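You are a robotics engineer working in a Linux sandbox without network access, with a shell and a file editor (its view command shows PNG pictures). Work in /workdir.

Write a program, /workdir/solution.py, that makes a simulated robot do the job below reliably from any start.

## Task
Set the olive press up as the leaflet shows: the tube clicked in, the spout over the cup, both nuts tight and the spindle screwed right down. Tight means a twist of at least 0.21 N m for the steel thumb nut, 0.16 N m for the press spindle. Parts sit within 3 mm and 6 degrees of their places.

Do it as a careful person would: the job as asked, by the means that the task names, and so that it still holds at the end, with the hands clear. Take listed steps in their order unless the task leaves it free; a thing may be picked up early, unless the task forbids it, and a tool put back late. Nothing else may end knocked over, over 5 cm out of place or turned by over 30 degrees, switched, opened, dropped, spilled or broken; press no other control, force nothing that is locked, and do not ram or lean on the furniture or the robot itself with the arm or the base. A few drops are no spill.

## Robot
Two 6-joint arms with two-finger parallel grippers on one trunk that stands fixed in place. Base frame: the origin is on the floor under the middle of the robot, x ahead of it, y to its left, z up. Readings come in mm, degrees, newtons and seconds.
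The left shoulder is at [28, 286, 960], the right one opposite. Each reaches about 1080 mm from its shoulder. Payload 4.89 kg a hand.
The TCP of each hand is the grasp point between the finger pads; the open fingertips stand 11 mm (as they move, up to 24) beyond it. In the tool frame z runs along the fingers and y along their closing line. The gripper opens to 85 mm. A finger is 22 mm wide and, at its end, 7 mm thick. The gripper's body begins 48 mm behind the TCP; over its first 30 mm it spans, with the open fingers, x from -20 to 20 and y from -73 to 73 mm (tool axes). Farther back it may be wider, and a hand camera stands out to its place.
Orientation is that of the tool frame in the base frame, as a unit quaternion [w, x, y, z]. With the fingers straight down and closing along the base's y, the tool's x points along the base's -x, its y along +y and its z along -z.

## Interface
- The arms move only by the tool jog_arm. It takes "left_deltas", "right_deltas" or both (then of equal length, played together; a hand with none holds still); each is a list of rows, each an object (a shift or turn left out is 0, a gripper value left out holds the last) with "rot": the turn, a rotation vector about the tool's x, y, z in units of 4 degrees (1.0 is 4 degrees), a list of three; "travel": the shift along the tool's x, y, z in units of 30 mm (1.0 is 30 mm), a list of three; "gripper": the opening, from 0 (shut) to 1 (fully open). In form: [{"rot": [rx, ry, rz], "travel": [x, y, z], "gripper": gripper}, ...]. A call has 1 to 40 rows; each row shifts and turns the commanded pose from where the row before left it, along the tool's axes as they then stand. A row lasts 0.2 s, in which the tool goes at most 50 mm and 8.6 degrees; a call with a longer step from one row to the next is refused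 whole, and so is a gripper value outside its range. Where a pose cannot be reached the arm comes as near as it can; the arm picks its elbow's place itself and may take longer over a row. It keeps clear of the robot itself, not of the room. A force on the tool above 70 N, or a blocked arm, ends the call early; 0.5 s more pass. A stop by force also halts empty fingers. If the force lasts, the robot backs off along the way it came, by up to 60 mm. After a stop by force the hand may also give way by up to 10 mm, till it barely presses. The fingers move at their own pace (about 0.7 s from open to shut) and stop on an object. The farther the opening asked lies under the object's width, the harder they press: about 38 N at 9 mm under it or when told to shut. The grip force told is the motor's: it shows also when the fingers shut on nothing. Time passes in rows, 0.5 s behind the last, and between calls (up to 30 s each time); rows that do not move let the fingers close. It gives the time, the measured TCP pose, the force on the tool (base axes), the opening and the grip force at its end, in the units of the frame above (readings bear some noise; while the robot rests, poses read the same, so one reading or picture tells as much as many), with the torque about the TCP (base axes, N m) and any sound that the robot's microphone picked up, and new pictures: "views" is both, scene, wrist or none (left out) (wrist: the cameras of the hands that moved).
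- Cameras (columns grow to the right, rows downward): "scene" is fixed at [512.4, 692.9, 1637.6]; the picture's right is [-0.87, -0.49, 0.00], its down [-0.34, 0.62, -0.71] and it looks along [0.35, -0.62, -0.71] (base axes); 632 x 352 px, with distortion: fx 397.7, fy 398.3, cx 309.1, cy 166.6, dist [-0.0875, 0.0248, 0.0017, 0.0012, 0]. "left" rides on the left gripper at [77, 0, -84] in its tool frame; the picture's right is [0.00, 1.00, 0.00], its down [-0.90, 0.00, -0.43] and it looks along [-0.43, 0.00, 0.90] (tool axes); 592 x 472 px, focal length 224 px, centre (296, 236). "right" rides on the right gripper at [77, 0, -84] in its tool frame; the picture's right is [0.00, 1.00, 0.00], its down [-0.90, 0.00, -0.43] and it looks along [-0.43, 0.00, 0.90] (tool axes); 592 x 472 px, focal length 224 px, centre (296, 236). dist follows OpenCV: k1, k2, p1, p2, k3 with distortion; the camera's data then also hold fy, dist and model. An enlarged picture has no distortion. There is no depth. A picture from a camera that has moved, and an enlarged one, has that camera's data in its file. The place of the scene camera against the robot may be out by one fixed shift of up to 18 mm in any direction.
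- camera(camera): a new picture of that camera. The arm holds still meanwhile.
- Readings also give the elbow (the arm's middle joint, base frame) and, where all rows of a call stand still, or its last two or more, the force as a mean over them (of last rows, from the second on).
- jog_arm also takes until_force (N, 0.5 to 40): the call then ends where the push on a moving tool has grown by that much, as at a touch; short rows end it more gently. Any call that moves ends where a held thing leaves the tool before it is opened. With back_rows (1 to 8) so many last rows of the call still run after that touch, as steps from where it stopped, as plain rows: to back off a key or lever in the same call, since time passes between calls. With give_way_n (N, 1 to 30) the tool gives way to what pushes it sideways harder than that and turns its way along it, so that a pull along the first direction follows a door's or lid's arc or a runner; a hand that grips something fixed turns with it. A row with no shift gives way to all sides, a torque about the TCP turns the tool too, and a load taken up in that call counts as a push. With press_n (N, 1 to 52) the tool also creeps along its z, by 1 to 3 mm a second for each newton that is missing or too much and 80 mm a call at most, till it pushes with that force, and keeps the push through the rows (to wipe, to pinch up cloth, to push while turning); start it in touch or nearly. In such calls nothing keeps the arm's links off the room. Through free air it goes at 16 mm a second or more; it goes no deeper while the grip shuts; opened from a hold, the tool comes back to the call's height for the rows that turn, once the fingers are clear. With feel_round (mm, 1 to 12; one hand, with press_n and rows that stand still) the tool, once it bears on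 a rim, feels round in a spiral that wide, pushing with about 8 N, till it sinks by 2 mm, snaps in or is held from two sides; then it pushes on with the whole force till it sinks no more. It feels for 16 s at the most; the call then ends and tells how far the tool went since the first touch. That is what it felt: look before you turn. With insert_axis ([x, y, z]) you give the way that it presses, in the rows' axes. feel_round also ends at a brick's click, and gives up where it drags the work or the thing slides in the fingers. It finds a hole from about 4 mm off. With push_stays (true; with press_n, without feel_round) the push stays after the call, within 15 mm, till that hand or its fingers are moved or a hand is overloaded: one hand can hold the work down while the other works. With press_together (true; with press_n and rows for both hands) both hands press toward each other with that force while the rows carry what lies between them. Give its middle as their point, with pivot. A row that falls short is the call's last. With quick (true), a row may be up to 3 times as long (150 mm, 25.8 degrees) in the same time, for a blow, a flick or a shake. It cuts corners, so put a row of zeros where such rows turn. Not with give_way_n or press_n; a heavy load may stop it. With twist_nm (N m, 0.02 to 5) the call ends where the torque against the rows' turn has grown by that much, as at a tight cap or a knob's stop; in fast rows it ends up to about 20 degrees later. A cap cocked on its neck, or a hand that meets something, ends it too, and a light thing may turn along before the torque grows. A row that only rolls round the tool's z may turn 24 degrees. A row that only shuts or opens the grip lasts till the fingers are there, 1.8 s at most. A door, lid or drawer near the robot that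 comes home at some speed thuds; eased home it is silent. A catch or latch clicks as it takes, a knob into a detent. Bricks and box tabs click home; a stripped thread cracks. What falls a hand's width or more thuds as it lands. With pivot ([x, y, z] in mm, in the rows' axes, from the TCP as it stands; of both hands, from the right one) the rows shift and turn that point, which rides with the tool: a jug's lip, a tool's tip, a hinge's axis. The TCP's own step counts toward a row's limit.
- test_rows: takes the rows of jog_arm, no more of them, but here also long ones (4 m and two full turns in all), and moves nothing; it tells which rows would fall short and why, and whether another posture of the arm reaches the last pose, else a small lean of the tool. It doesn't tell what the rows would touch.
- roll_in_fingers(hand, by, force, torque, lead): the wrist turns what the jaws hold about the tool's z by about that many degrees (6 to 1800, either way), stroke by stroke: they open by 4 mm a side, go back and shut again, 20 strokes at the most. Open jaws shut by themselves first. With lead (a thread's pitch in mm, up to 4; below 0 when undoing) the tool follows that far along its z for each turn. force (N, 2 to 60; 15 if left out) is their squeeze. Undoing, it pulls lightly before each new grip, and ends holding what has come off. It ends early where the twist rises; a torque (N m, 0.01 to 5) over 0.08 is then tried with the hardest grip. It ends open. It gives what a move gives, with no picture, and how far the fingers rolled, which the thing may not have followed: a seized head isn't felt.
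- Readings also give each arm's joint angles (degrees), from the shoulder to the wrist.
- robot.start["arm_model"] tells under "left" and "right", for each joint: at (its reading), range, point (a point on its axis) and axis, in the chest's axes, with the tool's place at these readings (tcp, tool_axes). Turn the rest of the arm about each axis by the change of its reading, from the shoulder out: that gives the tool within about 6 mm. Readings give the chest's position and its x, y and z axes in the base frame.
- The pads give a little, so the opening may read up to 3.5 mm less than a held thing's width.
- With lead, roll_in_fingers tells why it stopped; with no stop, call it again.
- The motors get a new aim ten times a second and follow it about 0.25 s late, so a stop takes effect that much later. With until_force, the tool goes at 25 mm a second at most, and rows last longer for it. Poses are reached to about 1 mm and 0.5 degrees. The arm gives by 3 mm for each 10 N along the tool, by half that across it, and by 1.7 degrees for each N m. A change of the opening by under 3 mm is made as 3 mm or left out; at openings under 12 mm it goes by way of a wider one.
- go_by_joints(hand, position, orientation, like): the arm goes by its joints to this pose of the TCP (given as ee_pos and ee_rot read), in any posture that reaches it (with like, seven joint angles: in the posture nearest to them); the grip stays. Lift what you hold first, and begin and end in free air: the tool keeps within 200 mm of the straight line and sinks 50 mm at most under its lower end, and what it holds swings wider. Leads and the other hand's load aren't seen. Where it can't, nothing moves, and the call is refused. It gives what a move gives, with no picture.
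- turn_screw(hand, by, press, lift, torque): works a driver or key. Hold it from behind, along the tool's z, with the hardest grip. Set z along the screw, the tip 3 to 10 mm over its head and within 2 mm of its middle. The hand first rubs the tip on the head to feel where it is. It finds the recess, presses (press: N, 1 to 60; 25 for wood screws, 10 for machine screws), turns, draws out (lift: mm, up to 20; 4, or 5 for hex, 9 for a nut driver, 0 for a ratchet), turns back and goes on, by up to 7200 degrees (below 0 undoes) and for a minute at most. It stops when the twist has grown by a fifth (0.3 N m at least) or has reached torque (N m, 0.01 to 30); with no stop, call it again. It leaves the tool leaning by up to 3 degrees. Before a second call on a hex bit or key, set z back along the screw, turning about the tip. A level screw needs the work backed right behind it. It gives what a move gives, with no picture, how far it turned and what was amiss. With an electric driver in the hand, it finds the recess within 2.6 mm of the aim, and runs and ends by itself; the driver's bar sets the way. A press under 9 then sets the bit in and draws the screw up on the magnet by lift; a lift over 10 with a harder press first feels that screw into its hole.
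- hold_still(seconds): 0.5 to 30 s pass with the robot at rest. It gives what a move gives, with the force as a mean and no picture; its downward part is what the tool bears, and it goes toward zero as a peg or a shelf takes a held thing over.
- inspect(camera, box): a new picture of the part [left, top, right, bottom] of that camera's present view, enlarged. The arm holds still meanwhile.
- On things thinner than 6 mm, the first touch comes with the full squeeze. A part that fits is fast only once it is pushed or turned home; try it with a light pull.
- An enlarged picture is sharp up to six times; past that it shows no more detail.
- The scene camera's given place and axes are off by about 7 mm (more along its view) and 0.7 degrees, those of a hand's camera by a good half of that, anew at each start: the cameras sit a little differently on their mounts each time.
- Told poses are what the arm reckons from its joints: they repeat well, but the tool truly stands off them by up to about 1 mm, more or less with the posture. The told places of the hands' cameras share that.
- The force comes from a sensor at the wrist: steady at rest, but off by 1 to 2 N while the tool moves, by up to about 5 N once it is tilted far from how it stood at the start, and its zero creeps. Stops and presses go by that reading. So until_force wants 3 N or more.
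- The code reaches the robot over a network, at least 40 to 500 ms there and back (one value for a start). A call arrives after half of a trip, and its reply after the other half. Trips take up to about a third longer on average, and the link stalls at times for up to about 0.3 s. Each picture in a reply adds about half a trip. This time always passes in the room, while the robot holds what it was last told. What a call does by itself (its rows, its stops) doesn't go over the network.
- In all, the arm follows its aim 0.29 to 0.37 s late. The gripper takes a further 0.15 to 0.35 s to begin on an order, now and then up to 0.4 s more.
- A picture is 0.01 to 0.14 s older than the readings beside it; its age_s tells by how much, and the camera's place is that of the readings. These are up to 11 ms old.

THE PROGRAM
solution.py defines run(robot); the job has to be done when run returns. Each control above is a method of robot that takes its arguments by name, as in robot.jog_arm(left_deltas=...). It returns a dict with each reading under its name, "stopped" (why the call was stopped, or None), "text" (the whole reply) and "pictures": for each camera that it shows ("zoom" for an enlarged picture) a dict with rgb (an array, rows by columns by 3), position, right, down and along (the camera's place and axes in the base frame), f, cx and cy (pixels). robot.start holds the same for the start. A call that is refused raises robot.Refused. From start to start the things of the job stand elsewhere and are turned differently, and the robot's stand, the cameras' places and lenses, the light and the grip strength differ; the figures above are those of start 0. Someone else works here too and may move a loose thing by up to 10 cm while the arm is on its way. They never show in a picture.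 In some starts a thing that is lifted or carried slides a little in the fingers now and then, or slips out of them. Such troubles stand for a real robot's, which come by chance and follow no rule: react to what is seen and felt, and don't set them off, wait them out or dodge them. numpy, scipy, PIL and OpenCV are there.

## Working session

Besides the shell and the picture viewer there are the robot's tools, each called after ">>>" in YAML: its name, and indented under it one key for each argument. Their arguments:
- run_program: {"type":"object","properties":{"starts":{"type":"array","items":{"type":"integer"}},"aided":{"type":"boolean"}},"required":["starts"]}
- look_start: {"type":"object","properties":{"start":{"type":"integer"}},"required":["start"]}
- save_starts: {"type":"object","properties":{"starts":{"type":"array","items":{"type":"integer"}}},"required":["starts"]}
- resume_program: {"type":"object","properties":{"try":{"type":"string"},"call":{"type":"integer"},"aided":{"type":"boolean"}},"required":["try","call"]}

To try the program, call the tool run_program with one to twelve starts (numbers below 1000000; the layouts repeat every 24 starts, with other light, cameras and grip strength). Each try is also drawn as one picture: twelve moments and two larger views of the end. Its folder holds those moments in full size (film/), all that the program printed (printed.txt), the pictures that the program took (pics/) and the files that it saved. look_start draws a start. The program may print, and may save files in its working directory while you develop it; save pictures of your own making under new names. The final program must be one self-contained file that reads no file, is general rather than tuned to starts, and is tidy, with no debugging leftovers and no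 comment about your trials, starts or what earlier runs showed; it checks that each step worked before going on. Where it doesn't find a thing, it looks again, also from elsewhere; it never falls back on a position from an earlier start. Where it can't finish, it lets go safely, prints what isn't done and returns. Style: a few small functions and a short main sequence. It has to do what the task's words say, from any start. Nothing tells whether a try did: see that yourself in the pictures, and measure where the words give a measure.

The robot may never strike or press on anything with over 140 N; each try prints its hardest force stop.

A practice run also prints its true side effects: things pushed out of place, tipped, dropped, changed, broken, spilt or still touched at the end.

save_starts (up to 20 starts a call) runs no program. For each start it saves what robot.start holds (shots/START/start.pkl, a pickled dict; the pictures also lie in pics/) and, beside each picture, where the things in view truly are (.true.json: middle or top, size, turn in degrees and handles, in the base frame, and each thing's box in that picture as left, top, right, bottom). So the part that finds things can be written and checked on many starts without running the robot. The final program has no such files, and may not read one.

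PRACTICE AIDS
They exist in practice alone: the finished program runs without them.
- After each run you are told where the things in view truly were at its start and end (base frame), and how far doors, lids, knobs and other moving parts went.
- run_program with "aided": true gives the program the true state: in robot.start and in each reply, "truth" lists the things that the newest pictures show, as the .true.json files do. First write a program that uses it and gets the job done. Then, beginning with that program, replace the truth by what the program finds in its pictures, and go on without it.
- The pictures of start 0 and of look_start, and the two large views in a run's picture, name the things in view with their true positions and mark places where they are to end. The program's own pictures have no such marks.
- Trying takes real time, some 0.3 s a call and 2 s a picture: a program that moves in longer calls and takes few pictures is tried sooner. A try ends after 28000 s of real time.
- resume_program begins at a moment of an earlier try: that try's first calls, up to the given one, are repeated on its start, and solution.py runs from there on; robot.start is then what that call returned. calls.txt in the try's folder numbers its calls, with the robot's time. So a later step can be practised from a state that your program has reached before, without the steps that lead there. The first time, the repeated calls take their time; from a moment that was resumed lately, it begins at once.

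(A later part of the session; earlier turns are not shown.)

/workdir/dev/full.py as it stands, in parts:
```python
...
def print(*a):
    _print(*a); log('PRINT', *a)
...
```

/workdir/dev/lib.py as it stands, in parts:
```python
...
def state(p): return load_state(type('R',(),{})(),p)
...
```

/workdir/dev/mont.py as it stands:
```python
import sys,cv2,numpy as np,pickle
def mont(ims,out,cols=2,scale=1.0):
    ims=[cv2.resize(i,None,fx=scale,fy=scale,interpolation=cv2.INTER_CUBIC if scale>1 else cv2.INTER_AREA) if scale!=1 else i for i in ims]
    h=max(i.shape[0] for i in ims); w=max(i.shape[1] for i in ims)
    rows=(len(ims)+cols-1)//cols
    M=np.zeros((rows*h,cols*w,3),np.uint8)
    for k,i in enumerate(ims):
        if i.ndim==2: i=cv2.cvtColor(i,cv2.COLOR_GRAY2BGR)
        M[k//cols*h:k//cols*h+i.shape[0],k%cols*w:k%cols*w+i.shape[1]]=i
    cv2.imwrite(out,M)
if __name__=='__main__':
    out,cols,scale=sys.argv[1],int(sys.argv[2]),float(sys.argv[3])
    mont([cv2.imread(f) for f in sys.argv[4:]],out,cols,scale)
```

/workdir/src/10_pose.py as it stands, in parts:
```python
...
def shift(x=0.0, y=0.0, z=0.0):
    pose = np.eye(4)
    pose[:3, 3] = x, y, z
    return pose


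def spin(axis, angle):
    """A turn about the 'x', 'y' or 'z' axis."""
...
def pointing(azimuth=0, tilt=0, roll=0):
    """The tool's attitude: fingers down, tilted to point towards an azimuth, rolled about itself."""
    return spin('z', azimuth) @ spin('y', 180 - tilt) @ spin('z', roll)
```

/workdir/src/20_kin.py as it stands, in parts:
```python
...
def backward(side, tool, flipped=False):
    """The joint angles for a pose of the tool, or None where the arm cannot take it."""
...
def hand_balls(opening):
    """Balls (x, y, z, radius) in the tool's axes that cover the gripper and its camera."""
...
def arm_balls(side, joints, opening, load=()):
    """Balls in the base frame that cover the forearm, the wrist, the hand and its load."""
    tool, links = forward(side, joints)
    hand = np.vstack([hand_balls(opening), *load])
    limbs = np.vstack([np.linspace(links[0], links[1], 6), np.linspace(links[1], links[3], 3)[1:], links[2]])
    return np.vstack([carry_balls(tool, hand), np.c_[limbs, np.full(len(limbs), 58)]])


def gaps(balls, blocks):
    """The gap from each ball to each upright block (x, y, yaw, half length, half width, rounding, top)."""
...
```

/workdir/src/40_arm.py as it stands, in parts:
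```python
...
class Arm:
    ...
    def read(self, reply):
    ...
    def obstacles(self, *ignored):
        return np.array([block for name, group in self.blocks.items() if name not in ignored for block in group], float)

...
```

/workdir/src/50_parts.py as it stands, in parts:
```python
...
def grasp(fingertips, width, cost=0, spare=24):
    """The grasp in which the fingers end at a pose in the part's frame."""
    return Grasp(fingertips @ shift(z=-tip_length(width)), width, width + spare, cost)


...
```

>>> run_program:
  starts: [72,73,74,75,76,77,78,79,80,81,82,83]
  aided: true

```text
start 72: the program ran to its end; ended at 1532 s after 731 calls; force stops 0; side effects: none; picture: runs/036_start72/film.png
truly, at the start (base frame, mm): blue tasting cup middle [898.0, 396.0, 763.0], turned -112.0 degrees; spouted oil pan middle [830.0, 234.0, 752.0], turned -97.0 degrees; woven press mat middle [927.0, -250.0, 806.0], turned -16.0 degrees; woven press mat middle [913.0, -300.0, 806.0], turned -16.0 degrees; steel press disc middle [871.0, -450.0, 806.0], turned -16.0 degrees; woven press mat middle [899.0, -350.0, 806.0], turned -16.0 degrees; woven press mat middle [885.0, -400.0, 806.0], turned -16.0 degrees; wooden pressure block middle [708.0, -277.0, 758.0], turned -121.0 degrees; red cross beam middle [1030.0, 297.0, 752.0], turned 66.0 degrees; centre tube middle [692.0, 248.0, 751.0], turned 73.0 degrees; steel thumb nut middle [656.0, -437.0, 748.0], turned -103.0 degrees; steel thumb nut middle [723.0, -400.0, 748.0], turned -131.0 degrees; press spindle middle [727.0, -472.0, 781.0], turned -97.0 degrees; spindle block middle [727.0, -472.0, 755.0], turned -97.0 degrees
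truly, at the end (base frame, mm): blue tasting cup middle [754.0, -51.0, 777.0], turned -122.0 degrees; spouted oil pan middle [857.0, -49.0, 822.0], turned -90.0 degrees; woven press mat middle [929.0, -249.0, 806.0], turned -26.0 degrees; woven press mat middle [924.0, -277.0, 831.0], turned -78.0 degrees; steel press disc middle [871.0, -451.0, 808.0], turned -16.0 degrees; woven press mat middle [904.0, -350.0, 806.0], turned -26.0 degrees; woven press mat middle [893.0, -375.0, 830.0], turned -77.0 degrees; wooden pressure block middle [708.0, -277.0, 758.0], turned -121.0 degrees; red cross beam middle [1030.0, 297.0, 752.0], turned 66.0 degrees; centre tube middle [871.0, -49.0, 845.0], turned 147.0 degrees; steel thumb nut middle [656.0, -437.0, 748.0], turned -103.0 degrees; steel thumb nut middle [723.0, -400.0, 748.0], turned -131.0 degrees; press spindle middle [727.0, -472.0, 781.0], turned -97.0 degrees; spindle block middle [727.0, -472.0, 755.0], turned -97.0 degrees
Mishap: the mat would not go into its place.
Mishap: the mat would not go into its place.
Mishap: the fingers met something at the mat.
Mishap: the mat would not go into its place.
Mishap: the fingers met something at the mat.
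Mishap: the mat would not go into its place.
Mishap: the fingers met something at the mat.
Not done: the mat is not in its place. Still to be fitted: mat, mat, disc, mat, mat, block, beam, nut, nut, spindle.

start 73: the program ran to its end; ended at 1931 s after 876 calls; force stops 1, the hardest at 94 N; side effects: none; picture: runs/036_start73/film.png
truly, at the start (base frame, mm): blue tasting cup middle [796.0, 456.0, 763.0], turned 71.0 degrees; spouted oil pan middle [726.0, 211.0, 752.0], turned -81.0 degrees; woven press mat middle [933.0, -246.0, 806.0], turned -5.0 degrees; woven press mat middle [928.0, -297.0, 806.0], turned -5.0 degrees; steel press disc middle [914.0, -453.0, 806.0], turned -5.0 degrees; woven press mat middle [923.0, -349.0, 806.0], turned -5.0 degrees; woven press mat middle [919.0, -401.0, 806.0], turned -5.0 degrees; wooden pressure block middle [713.0, -242.0, 758.0], turned -143.0 degrees; red cross beam middle [977.0, 360.0, 752.0], turned -155.0 degrees; centre tube middle [696.0, 414.0, 751.0], turned 80.0 degrees; steel thumb nut middle [679.0, -410.0, 748.0], turned 164.0 degrees; steel thumb nut middle [755.0, -359.0, 748.0], turned -71.0 degrees; press spindle middle [774.0, -566.0, 757.0], turned -114.0 degrees
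truly, at the end (base frame, mm): blue tasting cup middle [754.0, -50.0, 777.0], turned 61.0 degrees; spouted oil pan middle [855.0, -52.0, 822.0], turned -89.0 degrees; woven press mat middle [868.0, -53.0, 843.0], turned 54.0 degrees; woven press mat middle [868.0, -53.0, 853.0], turned -33.0 degrees; steel press disc middle [868.0, -53.0, 836.0], turned 57.0 degrees; woven press mat middle [868.0, -53.0, 819.0], turned 58.0 degrees; woven press mat middle [868.0, -53.0, 829.0], turned 57.0 degrees; wooden pressure block middle [869.0, -52.0, 876.0], turned 168.0 degrees; red cross beam middle [1008.0, 50.0, 782.0], turned 173.0 degrees; centre tube middle [869.0, -52.0, 845.0], turned 148.0 degrees; steel thumb nut middle [679.0, -410.0, 748.0], turned 164.0 degrees; steel thumb nut middle [755.0, -359.0, 748.0], turned -71.0 degrees; press spindle middle [774.0, -566.0, 757.0], turned -114.0 degrees; spindle block middle [750.0, -462.0, 755.0], turned -90.0 degrees
Mishap: the beam has shifted in the fingers.
Mishap: the beam was not found.
Mishap: the beam was not found.
Mishap: the beam was not found.
Mishap: the beam was not found.
Mishap: the beam was not found.
Mishap: the beam was not found.
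Not done: the beam is not in its place. Still to be fitted: beam, nut, nut, spindle.

start 74: the program ran to its end; ended at 2331 s after 1068 calls; force stops 0; side effects: none; picture: runs/036_start74/film.png
truly, at the start (base frame, mm): blue tasting cup middle [851.0, 450.0, 763.0], turned -118.0 degrees; spouted oil pan middle [719.0, 306.0, 752.0], turned -80.0 degrees; woven press mat middle [916.0, -132.0, 806.0], turned 5.0 degrees; woven press mat middle [921.0, -184.0, 806.0], turned 5.0 degrees; steel press disc middle [936.0, -339.0, 806.0], turned 5.0 degrees; woven press mat middle [926.0, -236.0, 806.0], turned 5.0 degrees; woven press mat middle [931.0, -288.0, 806.0], turned 5.0 degrees; wooden pressure block middle [659.0, -138.0, 758.0], turned -17.0 degrees; red cross beam middle [990.0, 434.0, 752.0], turned 90.0 degrees; centre tube middle [735.0, 498.0, 751.0], turned -74.0 degrees; steel thumb nut middle [646.0, -257.0, 748.0], turned 146.0 degrees; steel thumb nut middle [779.0, -250.0, 748.0], turned 120.0 degrees; press spindle middle [721.0, -377.0, 776.0], turned 80.0 degrees; spindle block middle [685.0, -370.0, 755.0], turned -108.0 degrees
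truly, at the end (base frame, mm): blue tasting cup middle [753.0, 51.0, 777.0], turned -144.0 degrees; spouted oil pan middle [855.0, 51.0, 822.0], turned -90.0 degrees; woven press mat middle [868.0, 50.0, 853.0], turned -15.0 degrees; woven press mat middle [868.0, 50.0, 843.0], turned 14.0 degrees; steel press disc middle [868.0, 50.0, 836.0], turned 56.0 degrees; woven press mat middle [868.0, 50.0, 819.0], turned -32.0 degrees; woven press mat middle [868.0, 51.0, 829.0], turned -6.0 degrees; wooden pressure block middle [870.0, 51.0, 876.0], turned -7.0 degrees; red cross beam middle [871.0, 50.0, 916.0], turned -90.0 degrees; centre tube middle [870.0, 51.0, 845.0], turned 179.0 degrees; steel thumb nut middle [870.0, 155.0, 936.0], turned 162.0 degrees; steel thumb nut middle [870.0, -55.0, 936.0], turned 134.0 degrees; press spindle middle [871.0, 50.0, 932.0], turned 87.0 degrees; spindle block middle [685.0, -370.0, 755.0], turned -108.0 degrees
Mishap: the tube does not sit right.
Mishap: the mat would not go into its place.
The press is set up.

start 75: the program ran to its end; ended at 2023 s after 916 calls; force stops 0; side effects: none; picture: runs/036_start75/film.png
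truly, at the start (base frame, mm): blue tasting cup middle [832.0, 429.0, 763.0], turned 1.0 degrees; spouted oil pan middle [752.0, 218.0, 752.0], turned -77.0 degrees; woven press mat middle [896.0, -235.0, 806.0], turned 10.0 degrees; woven press mat middle [905.0, -286.0, 806.0], turned 10.0 degrees; steel press disc middle [932.0, -440.0, 806.0], turned 10.0 degrees; woven press mat middle [914.0, -338.0, 806.0], turned 10.0 degrees; woven press mat middle [923.0, -389.0, 806.0], turned 10.0 degrees; wooden pressure block middle [678.0, -253.0, 758.0], turned 53.0 degrees; red cross beam middle [977.0, 328.0, 752.0], turned -119.0 degrees; centre tube middle [709.0, 405.0, 751.0], turned -148.0 degrees; steel thumb nut middle [700.0, -392.0, 748.0], turned 0.0 degrees; steel thumb nut middle [796.0, -314.0, 748.0], turned -106.0 degrees; press spindle middle [768.0, -559.0, 757.0], turned 95.0 degrees
truly, at the end (base frame, mm): blue tasting cup middle [753.0, -50.0, 777.0], turned -10.0 degrees; spouted oil pan middle [856.0, -49.0, 822.0], turned -90.0 degrees; woven press mat middle [869.0, -50.0, 853.0], turned -5.0 degrees; woven press mat middle [869.0, -48.0, 829.0], turned 4.0 degrees; steel press disc middle [870.0, -48.0, 836.0], turned 6.0 degrees; woven press mat middle [869.0, -48.0, 819.0], turned -44.0 degrees; woven press mat middle [869.0, -49.0, 843.0], turned 45.0 degrees; wooden pressure block middle [871.0, -49.0, 876.0], turned 73.0 degrees; red cross beam middle [869.0, -50.0, 916.0], turned 90.0 degrees; centre tube middle [871.0, -49.0, 845.0], turned 148.0 degrees; steel thumb nut middle [870.0, 55.0, 936.0], turned 26.0 degrees; steel thumb nut middle [870.0, -155.0, 936.0], turned -103.0 degrees; press spindle middle [869.0, -50.0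, 932.0], turned 91.0 degrees; spindle block middle [750.0, -462.0, 755.0], turned -90.0 degrees
The press is set up.

start 76: the program ran to its end; ended at 2056 s after 981 calls; force stops 0; side effects: none; picture: runs/036_start76/film.png
truly, at the start (base frame, mm): blue tasting cup middle [805.0, 431.0, 763.0], turned -49.0 degrees; spouted oil pan middle [730.0, 237.0, 752.0], turned 29.0 degrees; woven press mat middle [916.0, -229.0, 806.0], turned -7.0 degrees; woven press mat middle [910.0, -281.0, 806.0], turned -7.0 degrees; steel press disc middle [890.0, -435.0, 806.0], turned -7.0 degrees; woven press mat middle [903.0, -332.0, 806.0], turned -7.0 degrees; woven press mat middle [896.0, -384.0, 806.0], turned -7.0 degrees; wooden pressure block middle [743.0, -237.0, 758.0], turned -89.0 degrees; red cross beam middle [1051.0, 363.0, 752.0], turned -95.0 degrees; centre tube middle [704.0, 456.0, 751.0], turned -61.0 degrees; steel thumb nut middle [657.0, -368.0, 748.0], turned 69.0 degrees; steel thumb nut middle [640.0, -287.0, 748.0], turned 94.0 degrees; press spindle middle [789.0, -511.0, 757.0], turned -87.0 degrees
truly, at the end (base frame, mm): blue tasting cup middle [753.0, -1.0, 777.0], turned -59.0 degrees; spouted oil pan middle [857.0, 0.0, 822.0], turned -90.0 degrees; woven press mat middle [870.0, -1.0, 853.0], turned -15.0 degrees; woven press mat middle [869.0, -1.0, 829.0], turned 48.0 degrees; steel press disc middle [869.0, -1.0, 836.0], turned -6.0 degrees; woven press mat middle [869.0, -1.0, 819.0], turned 47.0 degrees; woven press mat middle [869.0, -1.0, 843.0], turned -6.0 degrees; wooden pressure block middle [871.0, 1.0, 876.0], turned -69.0 degrees; red cross beam middle [869.0, 0.0, 916.0],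 turned -90.0 degrees; centre tube middle [871.0, 0.0, 845.0], turned 174.0 degrees; steel thumb nut middle [870.0, 105.0, 936.0], turned 93.0 degrees; steel thumb nut middle [870.0, -105.0, 936.0], turned 100.0 degrees; press spindle middle [869.0, 0.0, 932.0], turned 91.0 degrees; spindle block middle [750.0, -412.0, 755.0], turned -90.0 degrees
The press is set up.

start 77: the program ran to its end; ended at 2184 s after 1000 calls; force stops 0; side effects: none; picture: runs/036_start77/film.png
truly, at the start (base frame, mm): blue tasting cup middle [823.0, 451.0, 763.0], turned -91.0 degrees; spouted oil pan middle [758.0, 275.0, 752.0], turned 84.0 degrees; woven press mat middle [933.0, -233.0, 806.0], turned 0.0 degrees; woven press mat middle [933.0, -285.0, 806.0], turned 0.0 degrees; steel press disc middle [932.0, -441.0, 806.0], turned 0.0 degrees; woven press mat middle [933.0, -337.0, 806.0], turned 0.0 degrees; woven press mat middle [932.0, -389.0, 806.0], turned 0.0 degrees; wooden pressure block middle [780.0, -222.0, 758.0], turned -84.0 degrees; red cross beam middle [923.0, 354.0, 752.0], turned 85.0 degrees; centre tube middle [738.0, 464.0, 751.0], turned -15.0 degrees; steel thumb nut middle [654.0, -344.0, 748.0], turned 178.0 degrees; steel thumb nut middle [790.0, -323.0, 748.0], turned 89.0 degrees; press spindle middle [806.0, -532.0, 757.0], turned -121.0 degrees; spindle block middle [750.0, -412.0, 755.0], turned -90.0 degrees
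truly, at the end (base frame, mm): blue tasting cup middle [753.0, 0.0, 777.0], turned -71.0 degrees; spouted oil pan middle [857.0, 0.0, 822.0], turned -90.0 degrees; woven press mat middle [870.0, -1.0, 853.0], turned -16.0 degrees; woven press mat middle [870.0, -1.0, 843.0], turned -6.0 degrees; steel press disc middle [870.0, -1.0, 836.0], turned 62.0 degrees; woven press mat middle [870.0, -1.0, 829.0], turned 3.0 degrees; woven press mat middle [870.0, -1.0, 819.0], turned 0.0 degrees; wooden pressure block middle [872.0, 0.0, 876.0], turned -64.0 degrees; red cross beam middle [871.0, -1.0, 916.0], turned -90.0 degrees; centre tube middle [871.0, 0.0, 845.0], turned 148.0 degrees; steel thumb nut middle [870.0, 105.0, 936.0], turned -151.0 degrees; steel thumb nut middle [870.0, -105.0, 936.0], turned 144.0 degrees; press spindle middle [871.0, -1.0, 932.0], turned 91.0 degrees; spindle block middle [750.0, -412.0, 755.0], turned -90.0 degrees
Mishap: the fingers missed the cup.
Mishap: the disc would not go into its place.
The press is set up.

start 78: the program ran to its end; ended at 2079 s after 928 calls; force stops 0; side effects: none; picture: runs/036_start78/film.png
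truly, at the start (base frame, mm): blue tasting cup middle [747.0, 442.0, 763.0], turned -171.0 degrees; spouted oil pan middle [737.0, 251.0, 752.0], turned -86.0 degrees; woven press mat middle [906.0, -206.0, 806.0], turned 2.0 degrees; woven press mat middle [908.0, -257.0, 806.0], turned 2.0 degrees; steel press disc middle [915.0, -413.0, 806.0], turned 2.0 degrees; woven press mat middle [911.0, -309.0, 806.0], turned 2.0 degrees; woven press mat middle [913.0, -361.0, 806.0], turned 2.0 degrees; wooden pressure block middle [716.0, -201.0, 758.0], turned -42.0 degrees; red cross beam middle [987.0, 388.0, 752.0], turned 33.0 degrees; centre tube middle [642.0, 380.0, 751.0], turned -21.0 degrees; steel thumb nut middle [721.0, -330.0, 748.0], turned 65.0 degrees; steel thumb nut middle [786.0, -340.0, 748.0], turned 71.0 degrees; press spindle middle [795.0, -465.0, 757.0], turned -1.0 degrees; spindle block middle [750.0, -412.0, 755.0], turned -90.0 degrees
truly, at the end (base frame, mm): blue tasting cup middle [752.0, -1.0, 777.0], turned 179.0 degrees; spouted oil pan middle [855.0, -1.0, 822.0], turned -89.0 degrees; woven press mat middle [868.0, -1.0, 853.0], turned -14.0 degrees; woven press mat middle [867.0, -2.0, 819.0], turned 59.0 degrees; steel press disc middle [868.0, -2.0, 836.0], turned 4.0 degrees; woven press mat middle [867.0, -1.0, 829.0], turned 55.0 degrees; woven press mat middle [868.0, -1.0, 843.0], turned 46.0 degrees; wooden pressure block middle [870.0, 0.0, 876.0], turned -32.0 degrees; red cross beam middle [871.0, 1.0, 916.0], turned -90.0 degrees; centre tube middle [869.0, 0.0, 845.0], turned 149.0 degrees; steel thumb nut middle [870.0, 105.0, 936.0], turned 121.0 degrees; steel thumb nut middle [870.0, -105.0, 936.0],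 turned -133.0 degrees; press spindle middle [871.0, 1.0, 932.0], turned 91.0 degrees; spindle block middle [750.0, -412.0, 755.0], turned -90.0 degrees
The press is set up.

start 79: the program ran to its end; ended at 1938 s after 930 calls; force stops 0; side effects: none; picture: runs/036_start79/film.png
truly, at the start (base frame, mm): blue tasting cup middle [751.0, 337.0, 763.0], turned 70.0 degrees; spouted oil pan middle [809.0, 148.0, 752.0], turned -89.0 degrees; woven press mat middle [952.0, -291.0, 806.0], turned 1.0 degrees; woven press mat middle [953.0, -343.0, 806.0], turned 1.0 degrees; steel press disc middle [955.0, -499.0, 806.0], turned 1.0 degrees; woven press mat middle [953.0, -395.0, 806.0], turned 1.0 degrees; woven press mat middle [954.0, -447.0, 806.0], turned 1.0 degrees; wooden pressure block middle [688.0, -330.0, 758.0], turned -68.0 degrees; red cross beam middle [1020.0, 251.0, 752.0], turned -128.0 degrees; centre tube middle [667.0, 224.0, 751.0], turned 113.0 degrees; steel thumb nut middle [677.0, -505.0, 748.0], turned -82.0 degrees; steel thumb nut middle [800.0, -308.0, 748.0], turned -68.0 degrees; press spindle middle [892.0, -605.0, 757.0], turned 56.0 degrees
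truly, at the end (base frame, mm): blue tasting cup middle [754.0, -100.0, 777.0], turned 71.0 degrees; spouted oil pan middle [857.0, -100.0, 822.0], turned -90.0 degrees; woven press mat middle [869.0, -101.0, 843.0], turned 55.0 degrees; woven press mat middle [869.0, -100.0, 853.0], turned -14.0 degrees; steel press disc middle [869.0, -100.0, 836.0], turned -15.0 degrees; woven press mat middle [869.0, -101.0, 819.0], turned -9.0 degrees; woven press mat middle [869.0, -100.0, 829.0], turned -14.0 degrees; wooden pressure block middle [870.0, -99.0, 876.0], turned -58.0 degrees; red cross beam middle [869.0, -101.0, 916.0], turned 90.0 degrees; centre tube middle [871.0, -100.0, 845.0], turned 171.0 degrees; steel thumb nut middle [870.0, 5.0, 936.0], turned -62.0 degrees; steel thumb nut middle [870.0, -205.0, 936.0], turned -64.0 degrees; press spindle middle [869.0, -101.0, 932.0], turned 88.0 degrees; spindle block middle [750.0, -512.0, 755.0], turned -90.0 degrees
The press is set up.

start 80: the program ran to its end; ended at 3928 s after 1818 calls; force stops 0; side effects: none; picture: runs/036_start80/film.png
truly, at the start (base frame, mm): blue tasting cup middle [926.0, 401.0, 763.0], turned -28.0 degrees; spouted oil pan middle [788.0, 182.0, 752.0], turned 33.0 degrees; woven press mat middle [910.0, -283.0, 806.0], turned 2.0 degrees; woven press mat middle [912.0, -335.0, 806.0], turned 2.0 degrees; steel press disc middle [919.0, -491.0, 806.0], turned 2.0 degrees; woven press mat middle [915.0, -387.0, 806.0], turned 2.0 degrees; woven press mat middle [917.0, -439.0, 806.0], turned 2.0 degrees; wooden pressure block middle [752.0, -267.0, 758.0], turned -171.0 degrees; red cross beam middle [1021.0, 125.0, 752.0], turned -65.0 degrees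; centre tube middle [787.0, 438.0, 751.0], turned 67.0 degrees; steel thumb nut middle [691.0, -385.0, 748.0], turned 115.0 degrees; steel thumb nut middle [806.0, -387.0, 748.0], turned 74.0 degrees; press spindle middle [716.0, -482.0, 757.0], turned 33.0 degrees
truly, at the end (base frame, mm): blue tasting cup middle [803.0, -49.0, 777.0], turned -47.0 degrees; spouted oil pan middle [906.0, -50.0, 822.0], turned -90.0 degrees; woven press mat middle [920.0, -51.0, 829.0], turned 25.0 degrees; woven press mat middle [919.0, -51.0, 843.0], turned -64.0 degrees; steel press disc middle [920.0, -51.0, 836.0], turned 24.0 degrees; woven press mat middle [920.0, -50.0, 853.0], turned -6.0 degrees; woven press mat middle [920.0, -51.0, 819.0], turned 26.0 degrees; wooden pressure block middle [920.0, -49.0, 876.0], turned -161.0 degrees; red cross beam middle [919.0, -50.0, 916.0], turned -90.0 degrees; centre tube middle [921.0, -50.0, 845.0], turned 161.0 degrees; steel thumb nut middle [920.0, -155.0, 936.0], turned 140.0 degrees; steel thumb nut middle [920.0, 55.0, 936.0], turned 137.0 degrees; press spindle middle [919.0, -50.0, 932.0], turned 27.0 degrees; spindle block middle [757.0, -455.0, 755.0], turned -87.0 degrees; mat rack middle [915.0, -387.0, 761.0], turned -87.0 degrees
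Mishap: the left arm did not get through (stopped in row 4 (left hand): the held thing left the tool; the commanded pose is now the measured one).
Mishap: the mat would not go into its place.
Mishap: the mat would not go into its place.
Mishap: the mat would not go into its place.
Mishap: the mat would not go into its place.
Mishap: the mat would not go into its place.
Mishap: the left arm did not get through (stopped in row 4 (left hand): the held thing left the tool; the commanded pose is now the measured one).
The press is set up.

start 81: the program ran to its end; ended at 2219 s after 1126 calls; force stops 0; side effects: none; picture: runs/036_start81/film.png
truly, at the start (base frame, mm): blue tasting cup middle [915.0, 458.0, 763.0], turned 124.0 degrees; spouted oil pan middle [718.0, 236.0, 752.0], turned 13.0 degrees; woven press mat middle [927.0, -224.0, 806.0], turned 5.0 degrees; woven press mat middle [932.0, -276.0, 806.0], turned 5.0 degrees; steel press disc middle [947.0, -431.0, 806.0], turned 5.0 degrees; woven press mat middle [937.0, -328.0, 806.0], turned 5.0 degrees; woven press mat middle [942.0, -380.0, 806.0], turned 5.0 degrees; wooden pressure block middle [728.0, -269.0, 758.0], turned 133.0 degrees; red cross beam middle [1018.0, 303.0, 752.0], turned 136.0 degrees; centre tube middle [692.0, 410.0, 751.0], turned -107.0 degrees; steel thumb nut middle [669.0, -398.0, 748.0], turned -119.0 degrees; steel thumb nut middle [748.0, -395.0, 748.0], turned 62.0 degrees; press spindle middle [840.0, -559.0, 757.0], turned -8.0 degrees
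truly, at the end (base frame, mm): blue tasting cup middle [753.0, -50.0, 777.0], turned 133.0 degrees; spouted oil pan middle [856.0, -50.0, 822.0], turned -90.0 degrees; woven press mat middle [870.0, -51.0, 853.0], turned 55.0 degrees; woven press mat middle [869.0, -51.0, 829.0], turned 55.0 degrees; steel press disc middle [869.0, -51.0, 836.0], turned 4.0 degrees; woven press mat middle [869.0, -51.0, 819.0], turned 46.0 degrees; woven press mat middle [869.0, -51.0, 843.0], turned 52.0 degrees; wooden pressure block middle [871.0, -51.0, 876.0], turned 152.0 degrees; red cross beam middle [870.0, -50.0, 916.0], turned 90.0 degrees; centre tube middle [871.0, -50.0, 845.0], turned 148.0 degrees; steel thumb nut middle [870.0, 55.0, 936.0], turned -101.0 degrees; steel thumb nut middle [870.0, -155.0, 936.0], turned 144.0 degrees; press spindle middle [870.0, -50.0, 932.0], turned 90.0 degrees; spindle block middle [750.0, -462.0, 755.0], turned -90.0 degrees
Mishap: the mat would not go into its place.
Mishap: the mat would not go into its place.
The press is set up.

start 82: the program ran to its end; ended at 2559 s after 1019 calls; force stops 0; side effects: none; picture: runs/036_start82/film.png
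truly, at the start (base frame, mm): blue tasting cup middle [839.0, 324.0, 763.0], turned 126.0 degrees; spouted oil pan middle [735.0, 153.0, 752.0], turned -80.0 degrees; woven press mat middle [939.0, -331.0, 806.0], turned -11.0 degrees; woven press mat middle [930.0, -383.0, 806.0], turned -11.0 degrees; steel press disc middle [901.0, -536.0, 806.0], turned -11.0 degrees; woven press mat middle [920.0, -434.0, 806.0], turned -11.0 degrees; woven press mat middle [910.0, -485.0, 806.0], turned -11.0 degrees; wooden pressure block middle [656.0, -328.0, 758.0], turned 35.0 degrees; red cross beam middle [972.0, 232.0, 752.0], turned 99.0 degrees; centre tube middle [762.0, 424.0, 751.0], turned 75.0 degrees; steel thumb nut middle [665.0, -491.0, 748.0], turned -102.0 degrees; steel thumb nut middle [784.0, -367.0, 748.0], turned 3.0 degrees; press spindle middle [779.0, -498.0, 781.0], turned -90.0 degrees
truly, at the end (base frame, mm): blue tasting cup middle [753.0, -100.0, 777.0], turned 126.0 degrees; spouted oil pan middle [856.0, -100.0, 822.0], turned -90.0 degrees; woven press mat middle [868.0, -100.0, 853.0], turned -15.0 degrees; woven press mat middle [868.0, -100.0, 829.0], turned -5.0 degrees; steel press disc middle [868.0, -100.0, 836.0], turned 8.0 degrees; woven press mat middle [868.0, -101.0, 819.0], turned -3.0 degrees; woven press mat middle [869.0, -100.0, 843.0], turned 46.0 degrees; wooden pressure block middle [870.0, -100.0, 876.0], turned 55.0 degrees; red cross beam middle [871.0, -100.0, 916.0], turned 90.0 degrees; centre tube middle [870.0, -100.0, 845.0], turned 147.0 degrees; steel thumb nut middle [870.0, 5.0, 936.0], turned -74.0 degrees; steel thumb nut middle [870.0, -205.0, 936.0], turned 17.0 degrees; press spindle middle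 [871.0, -100.0, 932.0], turned -90.0 degrees; spindle block middle [779.0, -498.0, 755.0], turned -90.0 degrees
Mishap: the disc would not go into its place.
The press is set up.

start 83: the program ran to its end; ended at 2194 s after 964 calls; force stops 0; side effects: none; picture: runs/036_start83/film.png
truly, at the start (base frame, mm): blue tasting cup middle [849.0, 457.0, 763.0], turned 171.0 degrees; spouted oil pan middle [775.0, 272.0, 752.0], turned -97.0 degrees; woven press mat middle [955.0, -221.0, 806.0], turned -16.0 degrees; woven press mat middle [941.0, -271.0, 806.0], turned -16.0 degrees; steel press disc middle [900.0, -421.0, 806.0], turned -16.0 degrees; woven press mat middle [928.0, -321.0, 806.0], turned -16.0 degrees; woven press mat middle [914.0, -371.0, 806.0], turned -16.0 degrees; wooden pressure block middle [698.0, -217.0, 758.0], turned 177.0 degrees; red cross beam middle [969.0, 320.0, 752.0], turned 102.0 degrees; centre tube middle [766.0, 441.0, 751.0], turned -135.0 degrees; steel thumb nut middle [656.0, -389.0, 748.0], turned 76.0 degrees; steel thumb nut middle [723.0, -338.0, 748.0], turned -44.0 degrees; press spindle middle [703.0, -503.0, 757.0], turned 58.0 degrees; spindle block middle [750.0, -412.0, 755.0], turned -90.0 degrees
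truly, at the end (base frame, mm): blue tasting cup middle [753.0, 1.0, 777.0], turned 164.0 degrees; spouted oil pan middle [855.0, 1.0, 822.0], turned -90.0 degrees; woven press mat middle [868.0, 1.0, 853.0], turned -21.0 degrees; woven press mat middle [867.0, 0.0, 843.0], turned 55.0 degrees; steel press disc middle [867.0, 0.0, 836.0], turned -5.0 degrees; woven press mat middle [869.0, 0.0, 819.0], turned -1.0 degrees; woven press mat middle [868.0, 0.0, 829.0], turned -5.0 degrees; wooden pressure block middle [869.0, 1.0, 876.0], turned 173.0 degrees; red cross beam middle [870.0, 1.0, 916.0], turned 90.0 degrees; centre tube middle [869.0, 1.0, 845.0], turned 149.0 degrees; steel thumb nut middle [870.0, 105.0, 936.0], turned 103.0 degrees; steel thumb nut middle [870.0, -105.0, 936.0], turned 14.0 degrees; press spindle middle [870.0, 1.0, 932.0], turned 91.0 degrees; spindle block middle [750.0, -412.0, 755.0], turned -90.0 degrees
Mishap: the right arm did not get through (stopped in row 8 (right hand): the held thing left the tool; the commanded pose is now the measured one).
The press is set up.
```

```bash
cd /workdir; for s in 72 74 77 80 81 82; do echo == $s; grep -hE -B3 "TROUBLE the (mat|disc) would" runs/036_start$s/log.txt | grep -vE "PRINT|^--" | cut -c1-130 | head -9; done; echo; grep -n -A30 "plan beam" runs/036_start73/log.txt | cut -c1-220 | head -50
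```

```text
== 72
[197 371s] grip mat 10.10 [ 0.8 -1.5 -1.3]
[202 382s] hold mat [-0.08  0.16 -1.66 -0.16  0.   -0.  ] 0.86
[202 382s] TROUBLE the mat would not go into its place [(870, -49, 905, 5, 180), (899, -350, 808, -16, 90), (913, -300, 808, -16, 
[303 606s] grip mat 10.10 [ 1.2 -3.9 -2.6]
[308 617s] hold mat [ 0.61 -0.39 -0.96  0.08  0.    0.08] 0.87
[308 617s] TROUBLE the mat would not go into its place [(871, -50, 907, 35, 180), (893, -375, 830, -77, 61), (900, -349, 806, -26,
[473 979s] grip mat 10.10 [ 0.8 -0.8 -0.9]
[478 989s] hold mat [-1.38 -0.15 -2.08  0.09  0.   -0.12] 0.84
[478 989s] TROUBLE the mat would not go into its place [(870, -48, 906, 5, 180), (892, -377, 831, -75, 63), (903, -352, 806, -16, 
== 74
[222 424s] grip mat 10.10 [-0.9  2.1  0. ]
[227 435s] hold mat [-9.87  0.27  1.89  0.07 -0.    0.04] 0.88
[227 435s] TROUBLE the mat would not go into its place [(875, 42, 907, -14, 0), (916, -132, 806, 5, 90), (921, -184, 806, 5, 90), 
== 77
[310 609s] grip disc 4.00 [ 0.4  0.8 -0.4]
[316 623s] hold disc [-0.61 -0.61 -2.18 -0.37 -0.    0.23] 0.99
[316 623s] TROUBLE the disc would not go into its place [(871, -2, 907, 65, 179)]
== 80
[376 844s] grip mat 10.10 [ 1.3 -3.   0.3]
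[381 856s] hold mat [-1.96 -0.25 -1.69 -0.05 -0.   -0.16] 0.83
[381 856s] TROUBLE the mat would not go into its place [(915, -387, 806, 2, 90), (919, -51, 819, 26, 0), (920, -51, 829, 25, 0), (
[438 1001s] grip mat 10.10 [ 0.8 -3.1  0.4]
[443 1013s] hold mat [-0.64 -0.29 -0.92 -0.18  0.    0.1 ] 0.85
[443 1013s] TROUBLE the mat would not go into its place [(915, -387, 808, 2, 90), (919, -51, 819, 26, 0), (920, -51, 829, 25, 0), 
[497 1150s] grip mat 10.10 [ 0.6 -3.2  0.6]
[502 1161s] hold mat [ 2.86  0.61 -1.5   0.03 -0.    0.23] 0.82
[502 1161s] TROUBLE the mat would not go into its place [(915, -387, 808, 2, 90), (919, -51, 819, 26, 0), (920, -51, 829, 25, 0), 
== 81
[249 441s] grip mat 10.10 [ 1.   2.1 -0.4]
[254 452s] hold mat [-3.33 -0.68 -1.06 -0.05  0.   -0.16] 0.65
[254 452s] TROUBLE the mat would not go into its place [(869, -50, 819, 46, 180), (870, -49, 907, 45, 180), (927, -224, 808, 5, 90
[402 751s] grip mat 10.10 [ 1.2  2.5 -0.6]
[407 761s] hold mat [-1.21 -0.11 -0.92 -0.22  0.   -0.11] 0.75
[407 761s] TROUBLE the mat would not go into its place [(869, -51, 819, 46, 180), (869, -51, 829, 55, 180), (870, -48, 909, 55, 18
== 82
[286 660s] grip disc 4.00 [ 1.1 -1.5 -0.5]
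[291 673s] hold disc [-9.76  0.31 -3.53  0.21  0.   -0.26] 0.98
[291 673s] TROUBLE the disc would not go into its place [(869, -109, 908, -5, 0)]

168:[461 826s] plan beam left plan_move 89.33 [ -1.  64.  59. 151. 102.  21.] [ 14.  63.  30. 101.  61. -74.]
169-[465 838s] seen beam [ 1.59  0.13 -0.    0.    0.   -0.12] 0.42294723
170-[472 850s] grip beam 40.30 [ 0.9 -3.3  1.8]
171-[477 861s] hold beam [-4.42 -0.17  5.08  1.16 -2.31  2.06] 0.36
172-[477 861s] PRINT Mishap: the beam has shifted in the fingers.
173-[477 861s] TROUBLE the beam has shifted in the fingers [(854, -6, 918, 104, 50)]
174-[478 867s] aim off [ 1.3  -3.37  0.93  1.02 -0.37 -1.26]
175-[479 870s]    TEXT stopped in row 8 (left hand): the held thing left the tool; the commanded pose is now the measured one
176-[479 870s]    at [ 917.1   99.  1058.9] [0.7, -1.0, -1.2] 28.30
177-[479 870s] STATE stray479
178-[487 880s] round right nut [ 679. -410.] 0.69; nut [ 754. -360.] 0.59; spindle [ 774. -569.] 0.41; stand [ 749. -463.] 0.89;
179-[491 893s] round left spindle [936. 612.] 0.17;
180-[500 916s] stray beam 48 [1030.   36.  748.] -> [1034.51   49.1   761.58] [-0.78 -0.02 -0.63] 0.32 [(1008, 50, 782, 173, 166)]
181-[509 944s] stray beam 48 [979.  48. 772.] -> [1002.91   63.98  760.53] [0.79 0.   0.62] 0.32 [(1008, 50, 782, 173, 166)]
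182-[515 967s] stray beam 48 [1099.   24.  754.] -> [1114.25   33.25  746.25] [ 0.78 -0.15  0.61] 0.42 [(1008, 50, 782, 173, 166)]
183-[521 984s] stray beam 48 [1072.  -12.  784.] -> [1071.15  -19.48  772.73] [ 0.61 -0.31 -0.73] 0.36 [(1008, 50, 782, 173, 166)]
184-[525 1001s] round right nut [ 680. -410.] 0.65; nut [ 755. -360.] 0.64; spindle [ 774. -568.] 0.38; stand [ 749. -464.] 0.83;
185-[529 1013s] round left spindle [936. 612.] 0.21;
186-[533 1024s] round right nut [ 754. -362.] 0.71; nut [ 679. -412.] 0.58; stand [ 750. -464.] 1.00;
187-[537 1034s] round left stand [705. -66.] 0.34;
188-[541 1042s] round right nut [ 678. -411.] 0.69; nut [ 754. -361.] 0.60; spindle [ 774. -568.] 0.39; stand [ 749. -463.] 0.99;
189-[545 1051s] round left spindle [866. 603.] 0.16; stand [668. 398.] 0.43;
190-[545 1051s] PRINT Mishap: the beam was not found.
191-[545 1051s] TROUBLE the beam was not found [(1008, 50, 782, 173, 166)]
192-[545 1051s] STATE stray545
193-[552 1062s] round right nut [ 678. -412.] 0.62; nut [ 754. -362.] 0.62; spindle [ 774. -569.] 0.45; stand [ 749. -464.] 0.76;
194-[556 1074s] round left spindle [936. 611.] 0.16; stand [707.   8.] 0.19;
195-[565 1095s] stray beam 48 [1024.   36.  754.] -> [1034.58   42.62  762.15] [-0.77 -0.03 -0.64] 0.29 [(1008, 50, 782, 173, 166)]
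196-[574 1120s] stray beam 48 [1081.   42.  748.] -> [1080.35   45.46  742.13] [ 0.21 -0.02  0.98] 0.26 [(1008, 50, 782, 173, 166)]
197-[583 1146s] stray beam 48 [961.  60. 784.] -> [959.65  57.87 793.93] [ 0.15 -0.96 -0.22] 0.28 [(1008, 50, 782, 173, 166)]
198-[589 1166s] stray beam 48 [1072.   -6.  784.] -> [1082.54  -22.3   758.15] [ 0.59 -0.48 -0.65] 0.34 [(1008, 50, 782, 173, 166)]
```

```bash
cd /workdir; ls runs/036_start73/ | grep -E "f04[5-8]"; grep -E "47[0-9]" runs/036_start73/calls.txt | cut -c1-200 | grep -E "^ *47"; grep -n "N)" runs/036_start73/log.txt | head; grep -n -i "force" runs/036_start73/log.txt | head -5 | cut -c1-250; python3 - <<'E'
import cv2,numpy as np,glob
a=[cv2.imread(f) for f in ['runs/036_start73/f0465_look_beam.jpg','runs/036_start73/f0477_hold_beam.jpg']]
h=400
cv2.imwrite('/tmp/a.png',np.hstack([cv2.resize(i,None,fx=h/i.shape[0],fy=h/i.shape[0]) for i in a]))
E
```

```text
f0454_seat_block.jpg
f0454_seat_block.pkl
f0460_round.jpg
f0460_round.pkl
f0461_look_beam.jpg
f0461_look_beam.pkl
f0465_look_beam.jpg
f0465_look_beam.pkl
f0477_hold_beam.jpg
f0477_hold_beam.pkl
f0479_watch_beam.pkl
f0487_round.jpg
f0487_round.pkl
470 848.6 s jog_arm
471 850.0 s jog_arm
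472 851.5 s jog_arm
473 859.8 s jog_arm
474 861.1 s jog_arm
475 861.1 s inspect
476 861.2 s inspect
477 866.8 s jog_arm
478 869.8 s jog_arm
479 872.5 s jog_arm
211:[635 1291s]    TEXT stopped in row 6 (left hand): the force on the tool passed its limit at 94 N (the readings are from after the stop); the commanded pose is now the measured one
```

View /tmp/a.png

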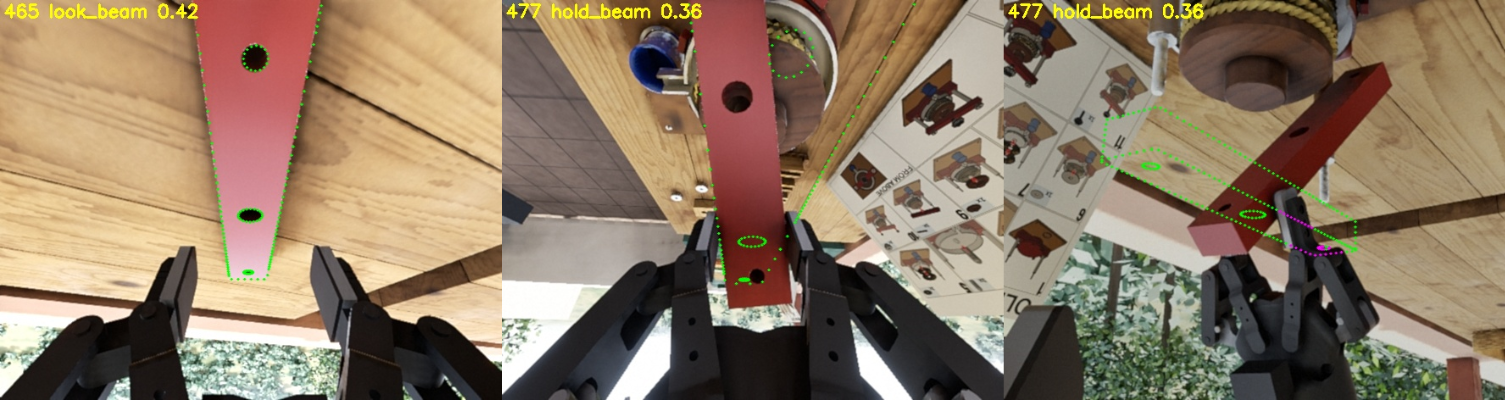

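```bash
cd /workdir; python3 dev/g8.py 0 beam | cut -c1-120; grep -h "hold beam" runs/03[246]*/log.txt | cut -c1-100; sed -n 205,214p runs/036_start73/log.txt | cut -c1-250
```

```text
0 beam [1030.  297.] -114: l shift e78 c19 lean-15 el19
1 beam [977. 360.] 25: l move e90 c4 lean0 el59
2 beam [990. 434.] -90: l shift e96 c5 lean-8 el32
3 beam [977. 328.] 61: l move e85 c4 lean0 el38
4 beam [1051.  363.] 85: l shift e63 c37 lean-21 el27
5 beam [923. 354.] -95: l move e86 c4 lean0 el42
6 beam [987. 388.] -147: l move e92 c4 lean0 el54
7 beam [1020.  251.] 52: l move e56 c19 lean0 el20
8 beam [1021.  125.] 115: l move e66 c21 lean0 el36
9 beam [1018.  303.] -44: l move e87 c4 lean0 el42
10 beam [972. 232.] -81: l move e73 c6 lean0 el37
11 beam [969. 320.] -78: l move e86 c4 lean0 el38
12 beam [947. 262.] 110: l move e89 c4 lean0 el52
13 beam [942. 264.] 124: l move e87 c4 lean0 el61
14 beam [1006.  382.] -150: l move e94 c4 lean0 el49
15 beam [918. 258.] -47: l move e90 c4 lean0 el70
16 beam [1003.  337.] -46: l move e90 c4 lean0 el47
17 beam [1031.  356.] -95: l shift e80 c19 lean-15 el25
18 beam [946. 282.] -72: l move e89 c4 lean0 el51
19 beam [918. 221.] 86: l move e74 c6 lean0 el42
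20 beam [1015.  272.] -87: l shift e85 c8 lean8 el17
21 beam [900. 244.] 96: l move e86 c4 lean0 el57
22 beam [1029.  252.] 177: l move e85 c4 lean0 el43
23 beam [1008.  261.] 81: l shift e64 c19 lean-15 el32
[483 940s] hold beam [ 0.58  0.07 -0.43 -0.7   0.22  0.01] 0.90
[482 845s] hold beam [ 1.13 -0.41 -1.05 -0.32  0.04 -0.17] 0.78
[598 1099s] hold beam [-0.24 -0.05 -0.3   0.06 -0.02  0.02] 0.79
[477 861s] hold beam [-4.42 -0.17  5.08  1.16 -2.31  2.06] 0.36
[607 1196s] hold beam [ 0.01  0.26  2.07 -0.23 -0.3   0.25] 0.87
[476 939s] hold beam [ 1.34  0.84 -0.86 -0.04 -0.05 -0.09] 0.73
[508 948s] hold beam [-0.02  0.17  0.37 -0.28 -0.01 -0.09] 0.84
[555 1105s] hold beam [-0.49  0.03  0.4   0.05  0.21 -0.1 ] 0.81
[479 955s] hold beam [-2.85 -0.52  1.2  -0.36 -0.11  0.24] 0.79
[480 884s] hold beam [ 0.72  1.65 -0.69 -0.58  0.15 -0.38] 0.73
[826 1904s] hold beam [ 1.15 -0.43 -0.6  -0.76  0.12 -0.55] 0.69
[841 1929s] hold beam [-0.33 -0.04  0.33  0.12  0.9   0.1 ] 0.70
[855 1953s] hold beam [ 2.27  1.65 -1.44 -0.19  1.28 -0.09] 0.73
[869 1976s] hold beam [-4.05 -1.24  2.32  0.87  0.38  0.91] 0.75
[885 2003s] hold beam [10.27 -0.86  7.03 -0.84  5.95 -0.09] 0.80
[598 1114s] hold beam [ 0.65  0.15 -1.04 -0.04  0.16 -0.09] 0.79
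[531 1245s] hold beam [ 0.43  0.57 -1.13 -0.32  0.11 -0.21] 0.74
[503 1029s] hold beam [-0.14 -0.33 -0.27 -0.15 -0.06  0.25] 0.75
[613 1231s] PRINT Mishap: the beam was not found.
[613 1231s] TROUBLE the beam was not found [(1008, 50, 782, 173, 166)]
[613 1231s] STATE stray613
[621 1243s] round right nut [ 754. -361.] 0.78; nut [ 680. -411.] 0.64; spindle [ 774. -567.] 0.41; stand [ 750. -464.] 0.83;
[625 1255s] round left spindle [936. 611.] 0.19; stand [707. -53.] 0.27;
[634 1276s] stray beam 48 [1030.   36.  748.] -> [1049.48   46.33  739.86] [-0.75 -0.01 -0.66] 0.32 [(1008, 50, 782, 173, 166)]
[635 1291s]    TEXT stopped in row 6 (left hand): the force on the tool passed its limit at 94 N (the readings are from after the stop); the commanded pose is now the measured one
[635 1291s]    at [905.8  79.4 931.4] [-3.9, -3.2, 1.6] 85.30
[638 1294s] aim off [ 1.47 -0.29 -0.89 -0.22  0.16  0.26]
[641 1297s] stray beam 48 [1090.   42.  748.] -> [1073.05   35.08  766.  ] [-0.12 -0.99 -0.06] 0.34 [(1008, 50, 782, 173, 166)]
```

```bash
cd /workdir; cat > dev/p3.py <<'E'
exec(open('/workdir/dev/lib.py').read())
for run,st,z in (('036_start72','state_3tube.pkl',860),('036_start80','state_6disc.pkl',863),('036_start77','state_5mat.pkl',860)):
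    L,R,_=state(f'runs/{run}/{st}')
    blocks=R.obstacles('table'); names=[(k if isinstance(k,str) else k[0].name if isinstance(k,tuple) else k.part.name) for k,g in R.blocks.items() if k!='table' for b in g]
    for r in (40,35):
        way=grasp(shift(x=-r) @ pointing(0, 90, 90), 10); out=[]
        for a in range(-30,70,10):
            tool=R.press@shift(z=z)@spin('z',a)@way.hold
            q=backward('right',tool,True)
            if q is None: out.append(f'{a}:--'); continue
            B=arm_balls('right',q,18); G=gaps(B,blocks); i,j=np.unravel_index(G.argmin(),G.shape)
            out.append(f'{a}:{G.min():.1f} {names[j]}{i}')
        print(run,r,*out)
print(hand_balls(18)[:22])
E
python3 dev/p3.py
```

```text
036_start72 40 -30:4.0 pan28 -20:2.9 cup35 -10:-12.3 pan33 0:-18.0 cup36 10:-13.6 cup36 20:1.4 cup35 30:4.0 pan28 40:4.0 pan29 50:4.0 pan28 60:4.0 pan28
036_start72 35 -30:0.7 pan31 -20:0.7 pan32 -10:-15.4 cup36 0:-18.0 cup36 10:-17.2 cup36 20:1.0 pan31 30:1.0 pan32 40:1.0 pan32 50:1.1 pan31 60:1.1 pan32
036_start80 40 -30:-0.0 disc23 -20:-0.0 disc23 -10:-13.9 cup36 0:-15.0 cup36 10:-12.9 cup36 20:0.0 disc22 30:0.0 disc23 40:0.0 disc22 50:0.0 disc22 60:0.0 disc23
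036_start80 35 -30:-0.1 pan33 -20:-0.1 pan34 -10:-15.0 cup36 0:-15.0 cup36 10:-15.0 cup36 20:-0.0 disc25 30:0.0 disc26 40:0.0 disc25 50:0.0 disc25 60:0.0 disc26
036_start77 40 -30:2.0 mat22 -20:1.6 cup35 -10:-13.9 pan33 0:-18.0 cup36 10:-12.0 cup36 20:2.0 mat22 30:2.0 mat22 40:2.0 mat22 50:2.0 mat22 60:2.0 mat22
036_start77 35 -30:0.7 pan31 -20:0.7 pan32 -10:-16.3 cup36 0:-18.0 cup36 10:-15.5 cup36 20:1.8 pan32 30:1.9 pan31 40:1.9 pan32 50:2.0 mat22 60:2.0 mat23
[[ -7.    12.5   19.83   4.  ]
 [  0.    12.5   19.83   4.  ]
 [  7.    12.5   19.83   4.  ]
 [ -7.    15.5   10.83   6.5 ]
 [  0.    15.5   10.83   6.5 ]
 [  7.    15.5   10.83   6.5 ]
 [ -7.    15.5    1.83   6.5 ]
 [  0.    15.5    1.83   6.5 ]
 [  7.    15.5    1.83   6.5 ]
 [ -7.    15.5   -7.17   6.5 ]
 [  0.    15.5   -7.17   6.5 ]
 [  7.    15.5   -7.17   6.5 ]
 [ -7.    18.   -22.17   9.  ]
 [  7.    18.   -22.17   9.  ]
 [ -7.    34.   -26.17   8.  ]
 [  7.    34.   -26.17   8.  ]
 [  0.    44.5  -48.09  14.  ]
 [  0.    58.   -74.    15.  ]
 [  0.    20.   -76.    24.  ]
 [ -7.   -12.5   19.83   4.  ]
 [  0.   -12.5   19.83   4.  ]
 [  7.   -12.5   19.83   4.  ]]
```

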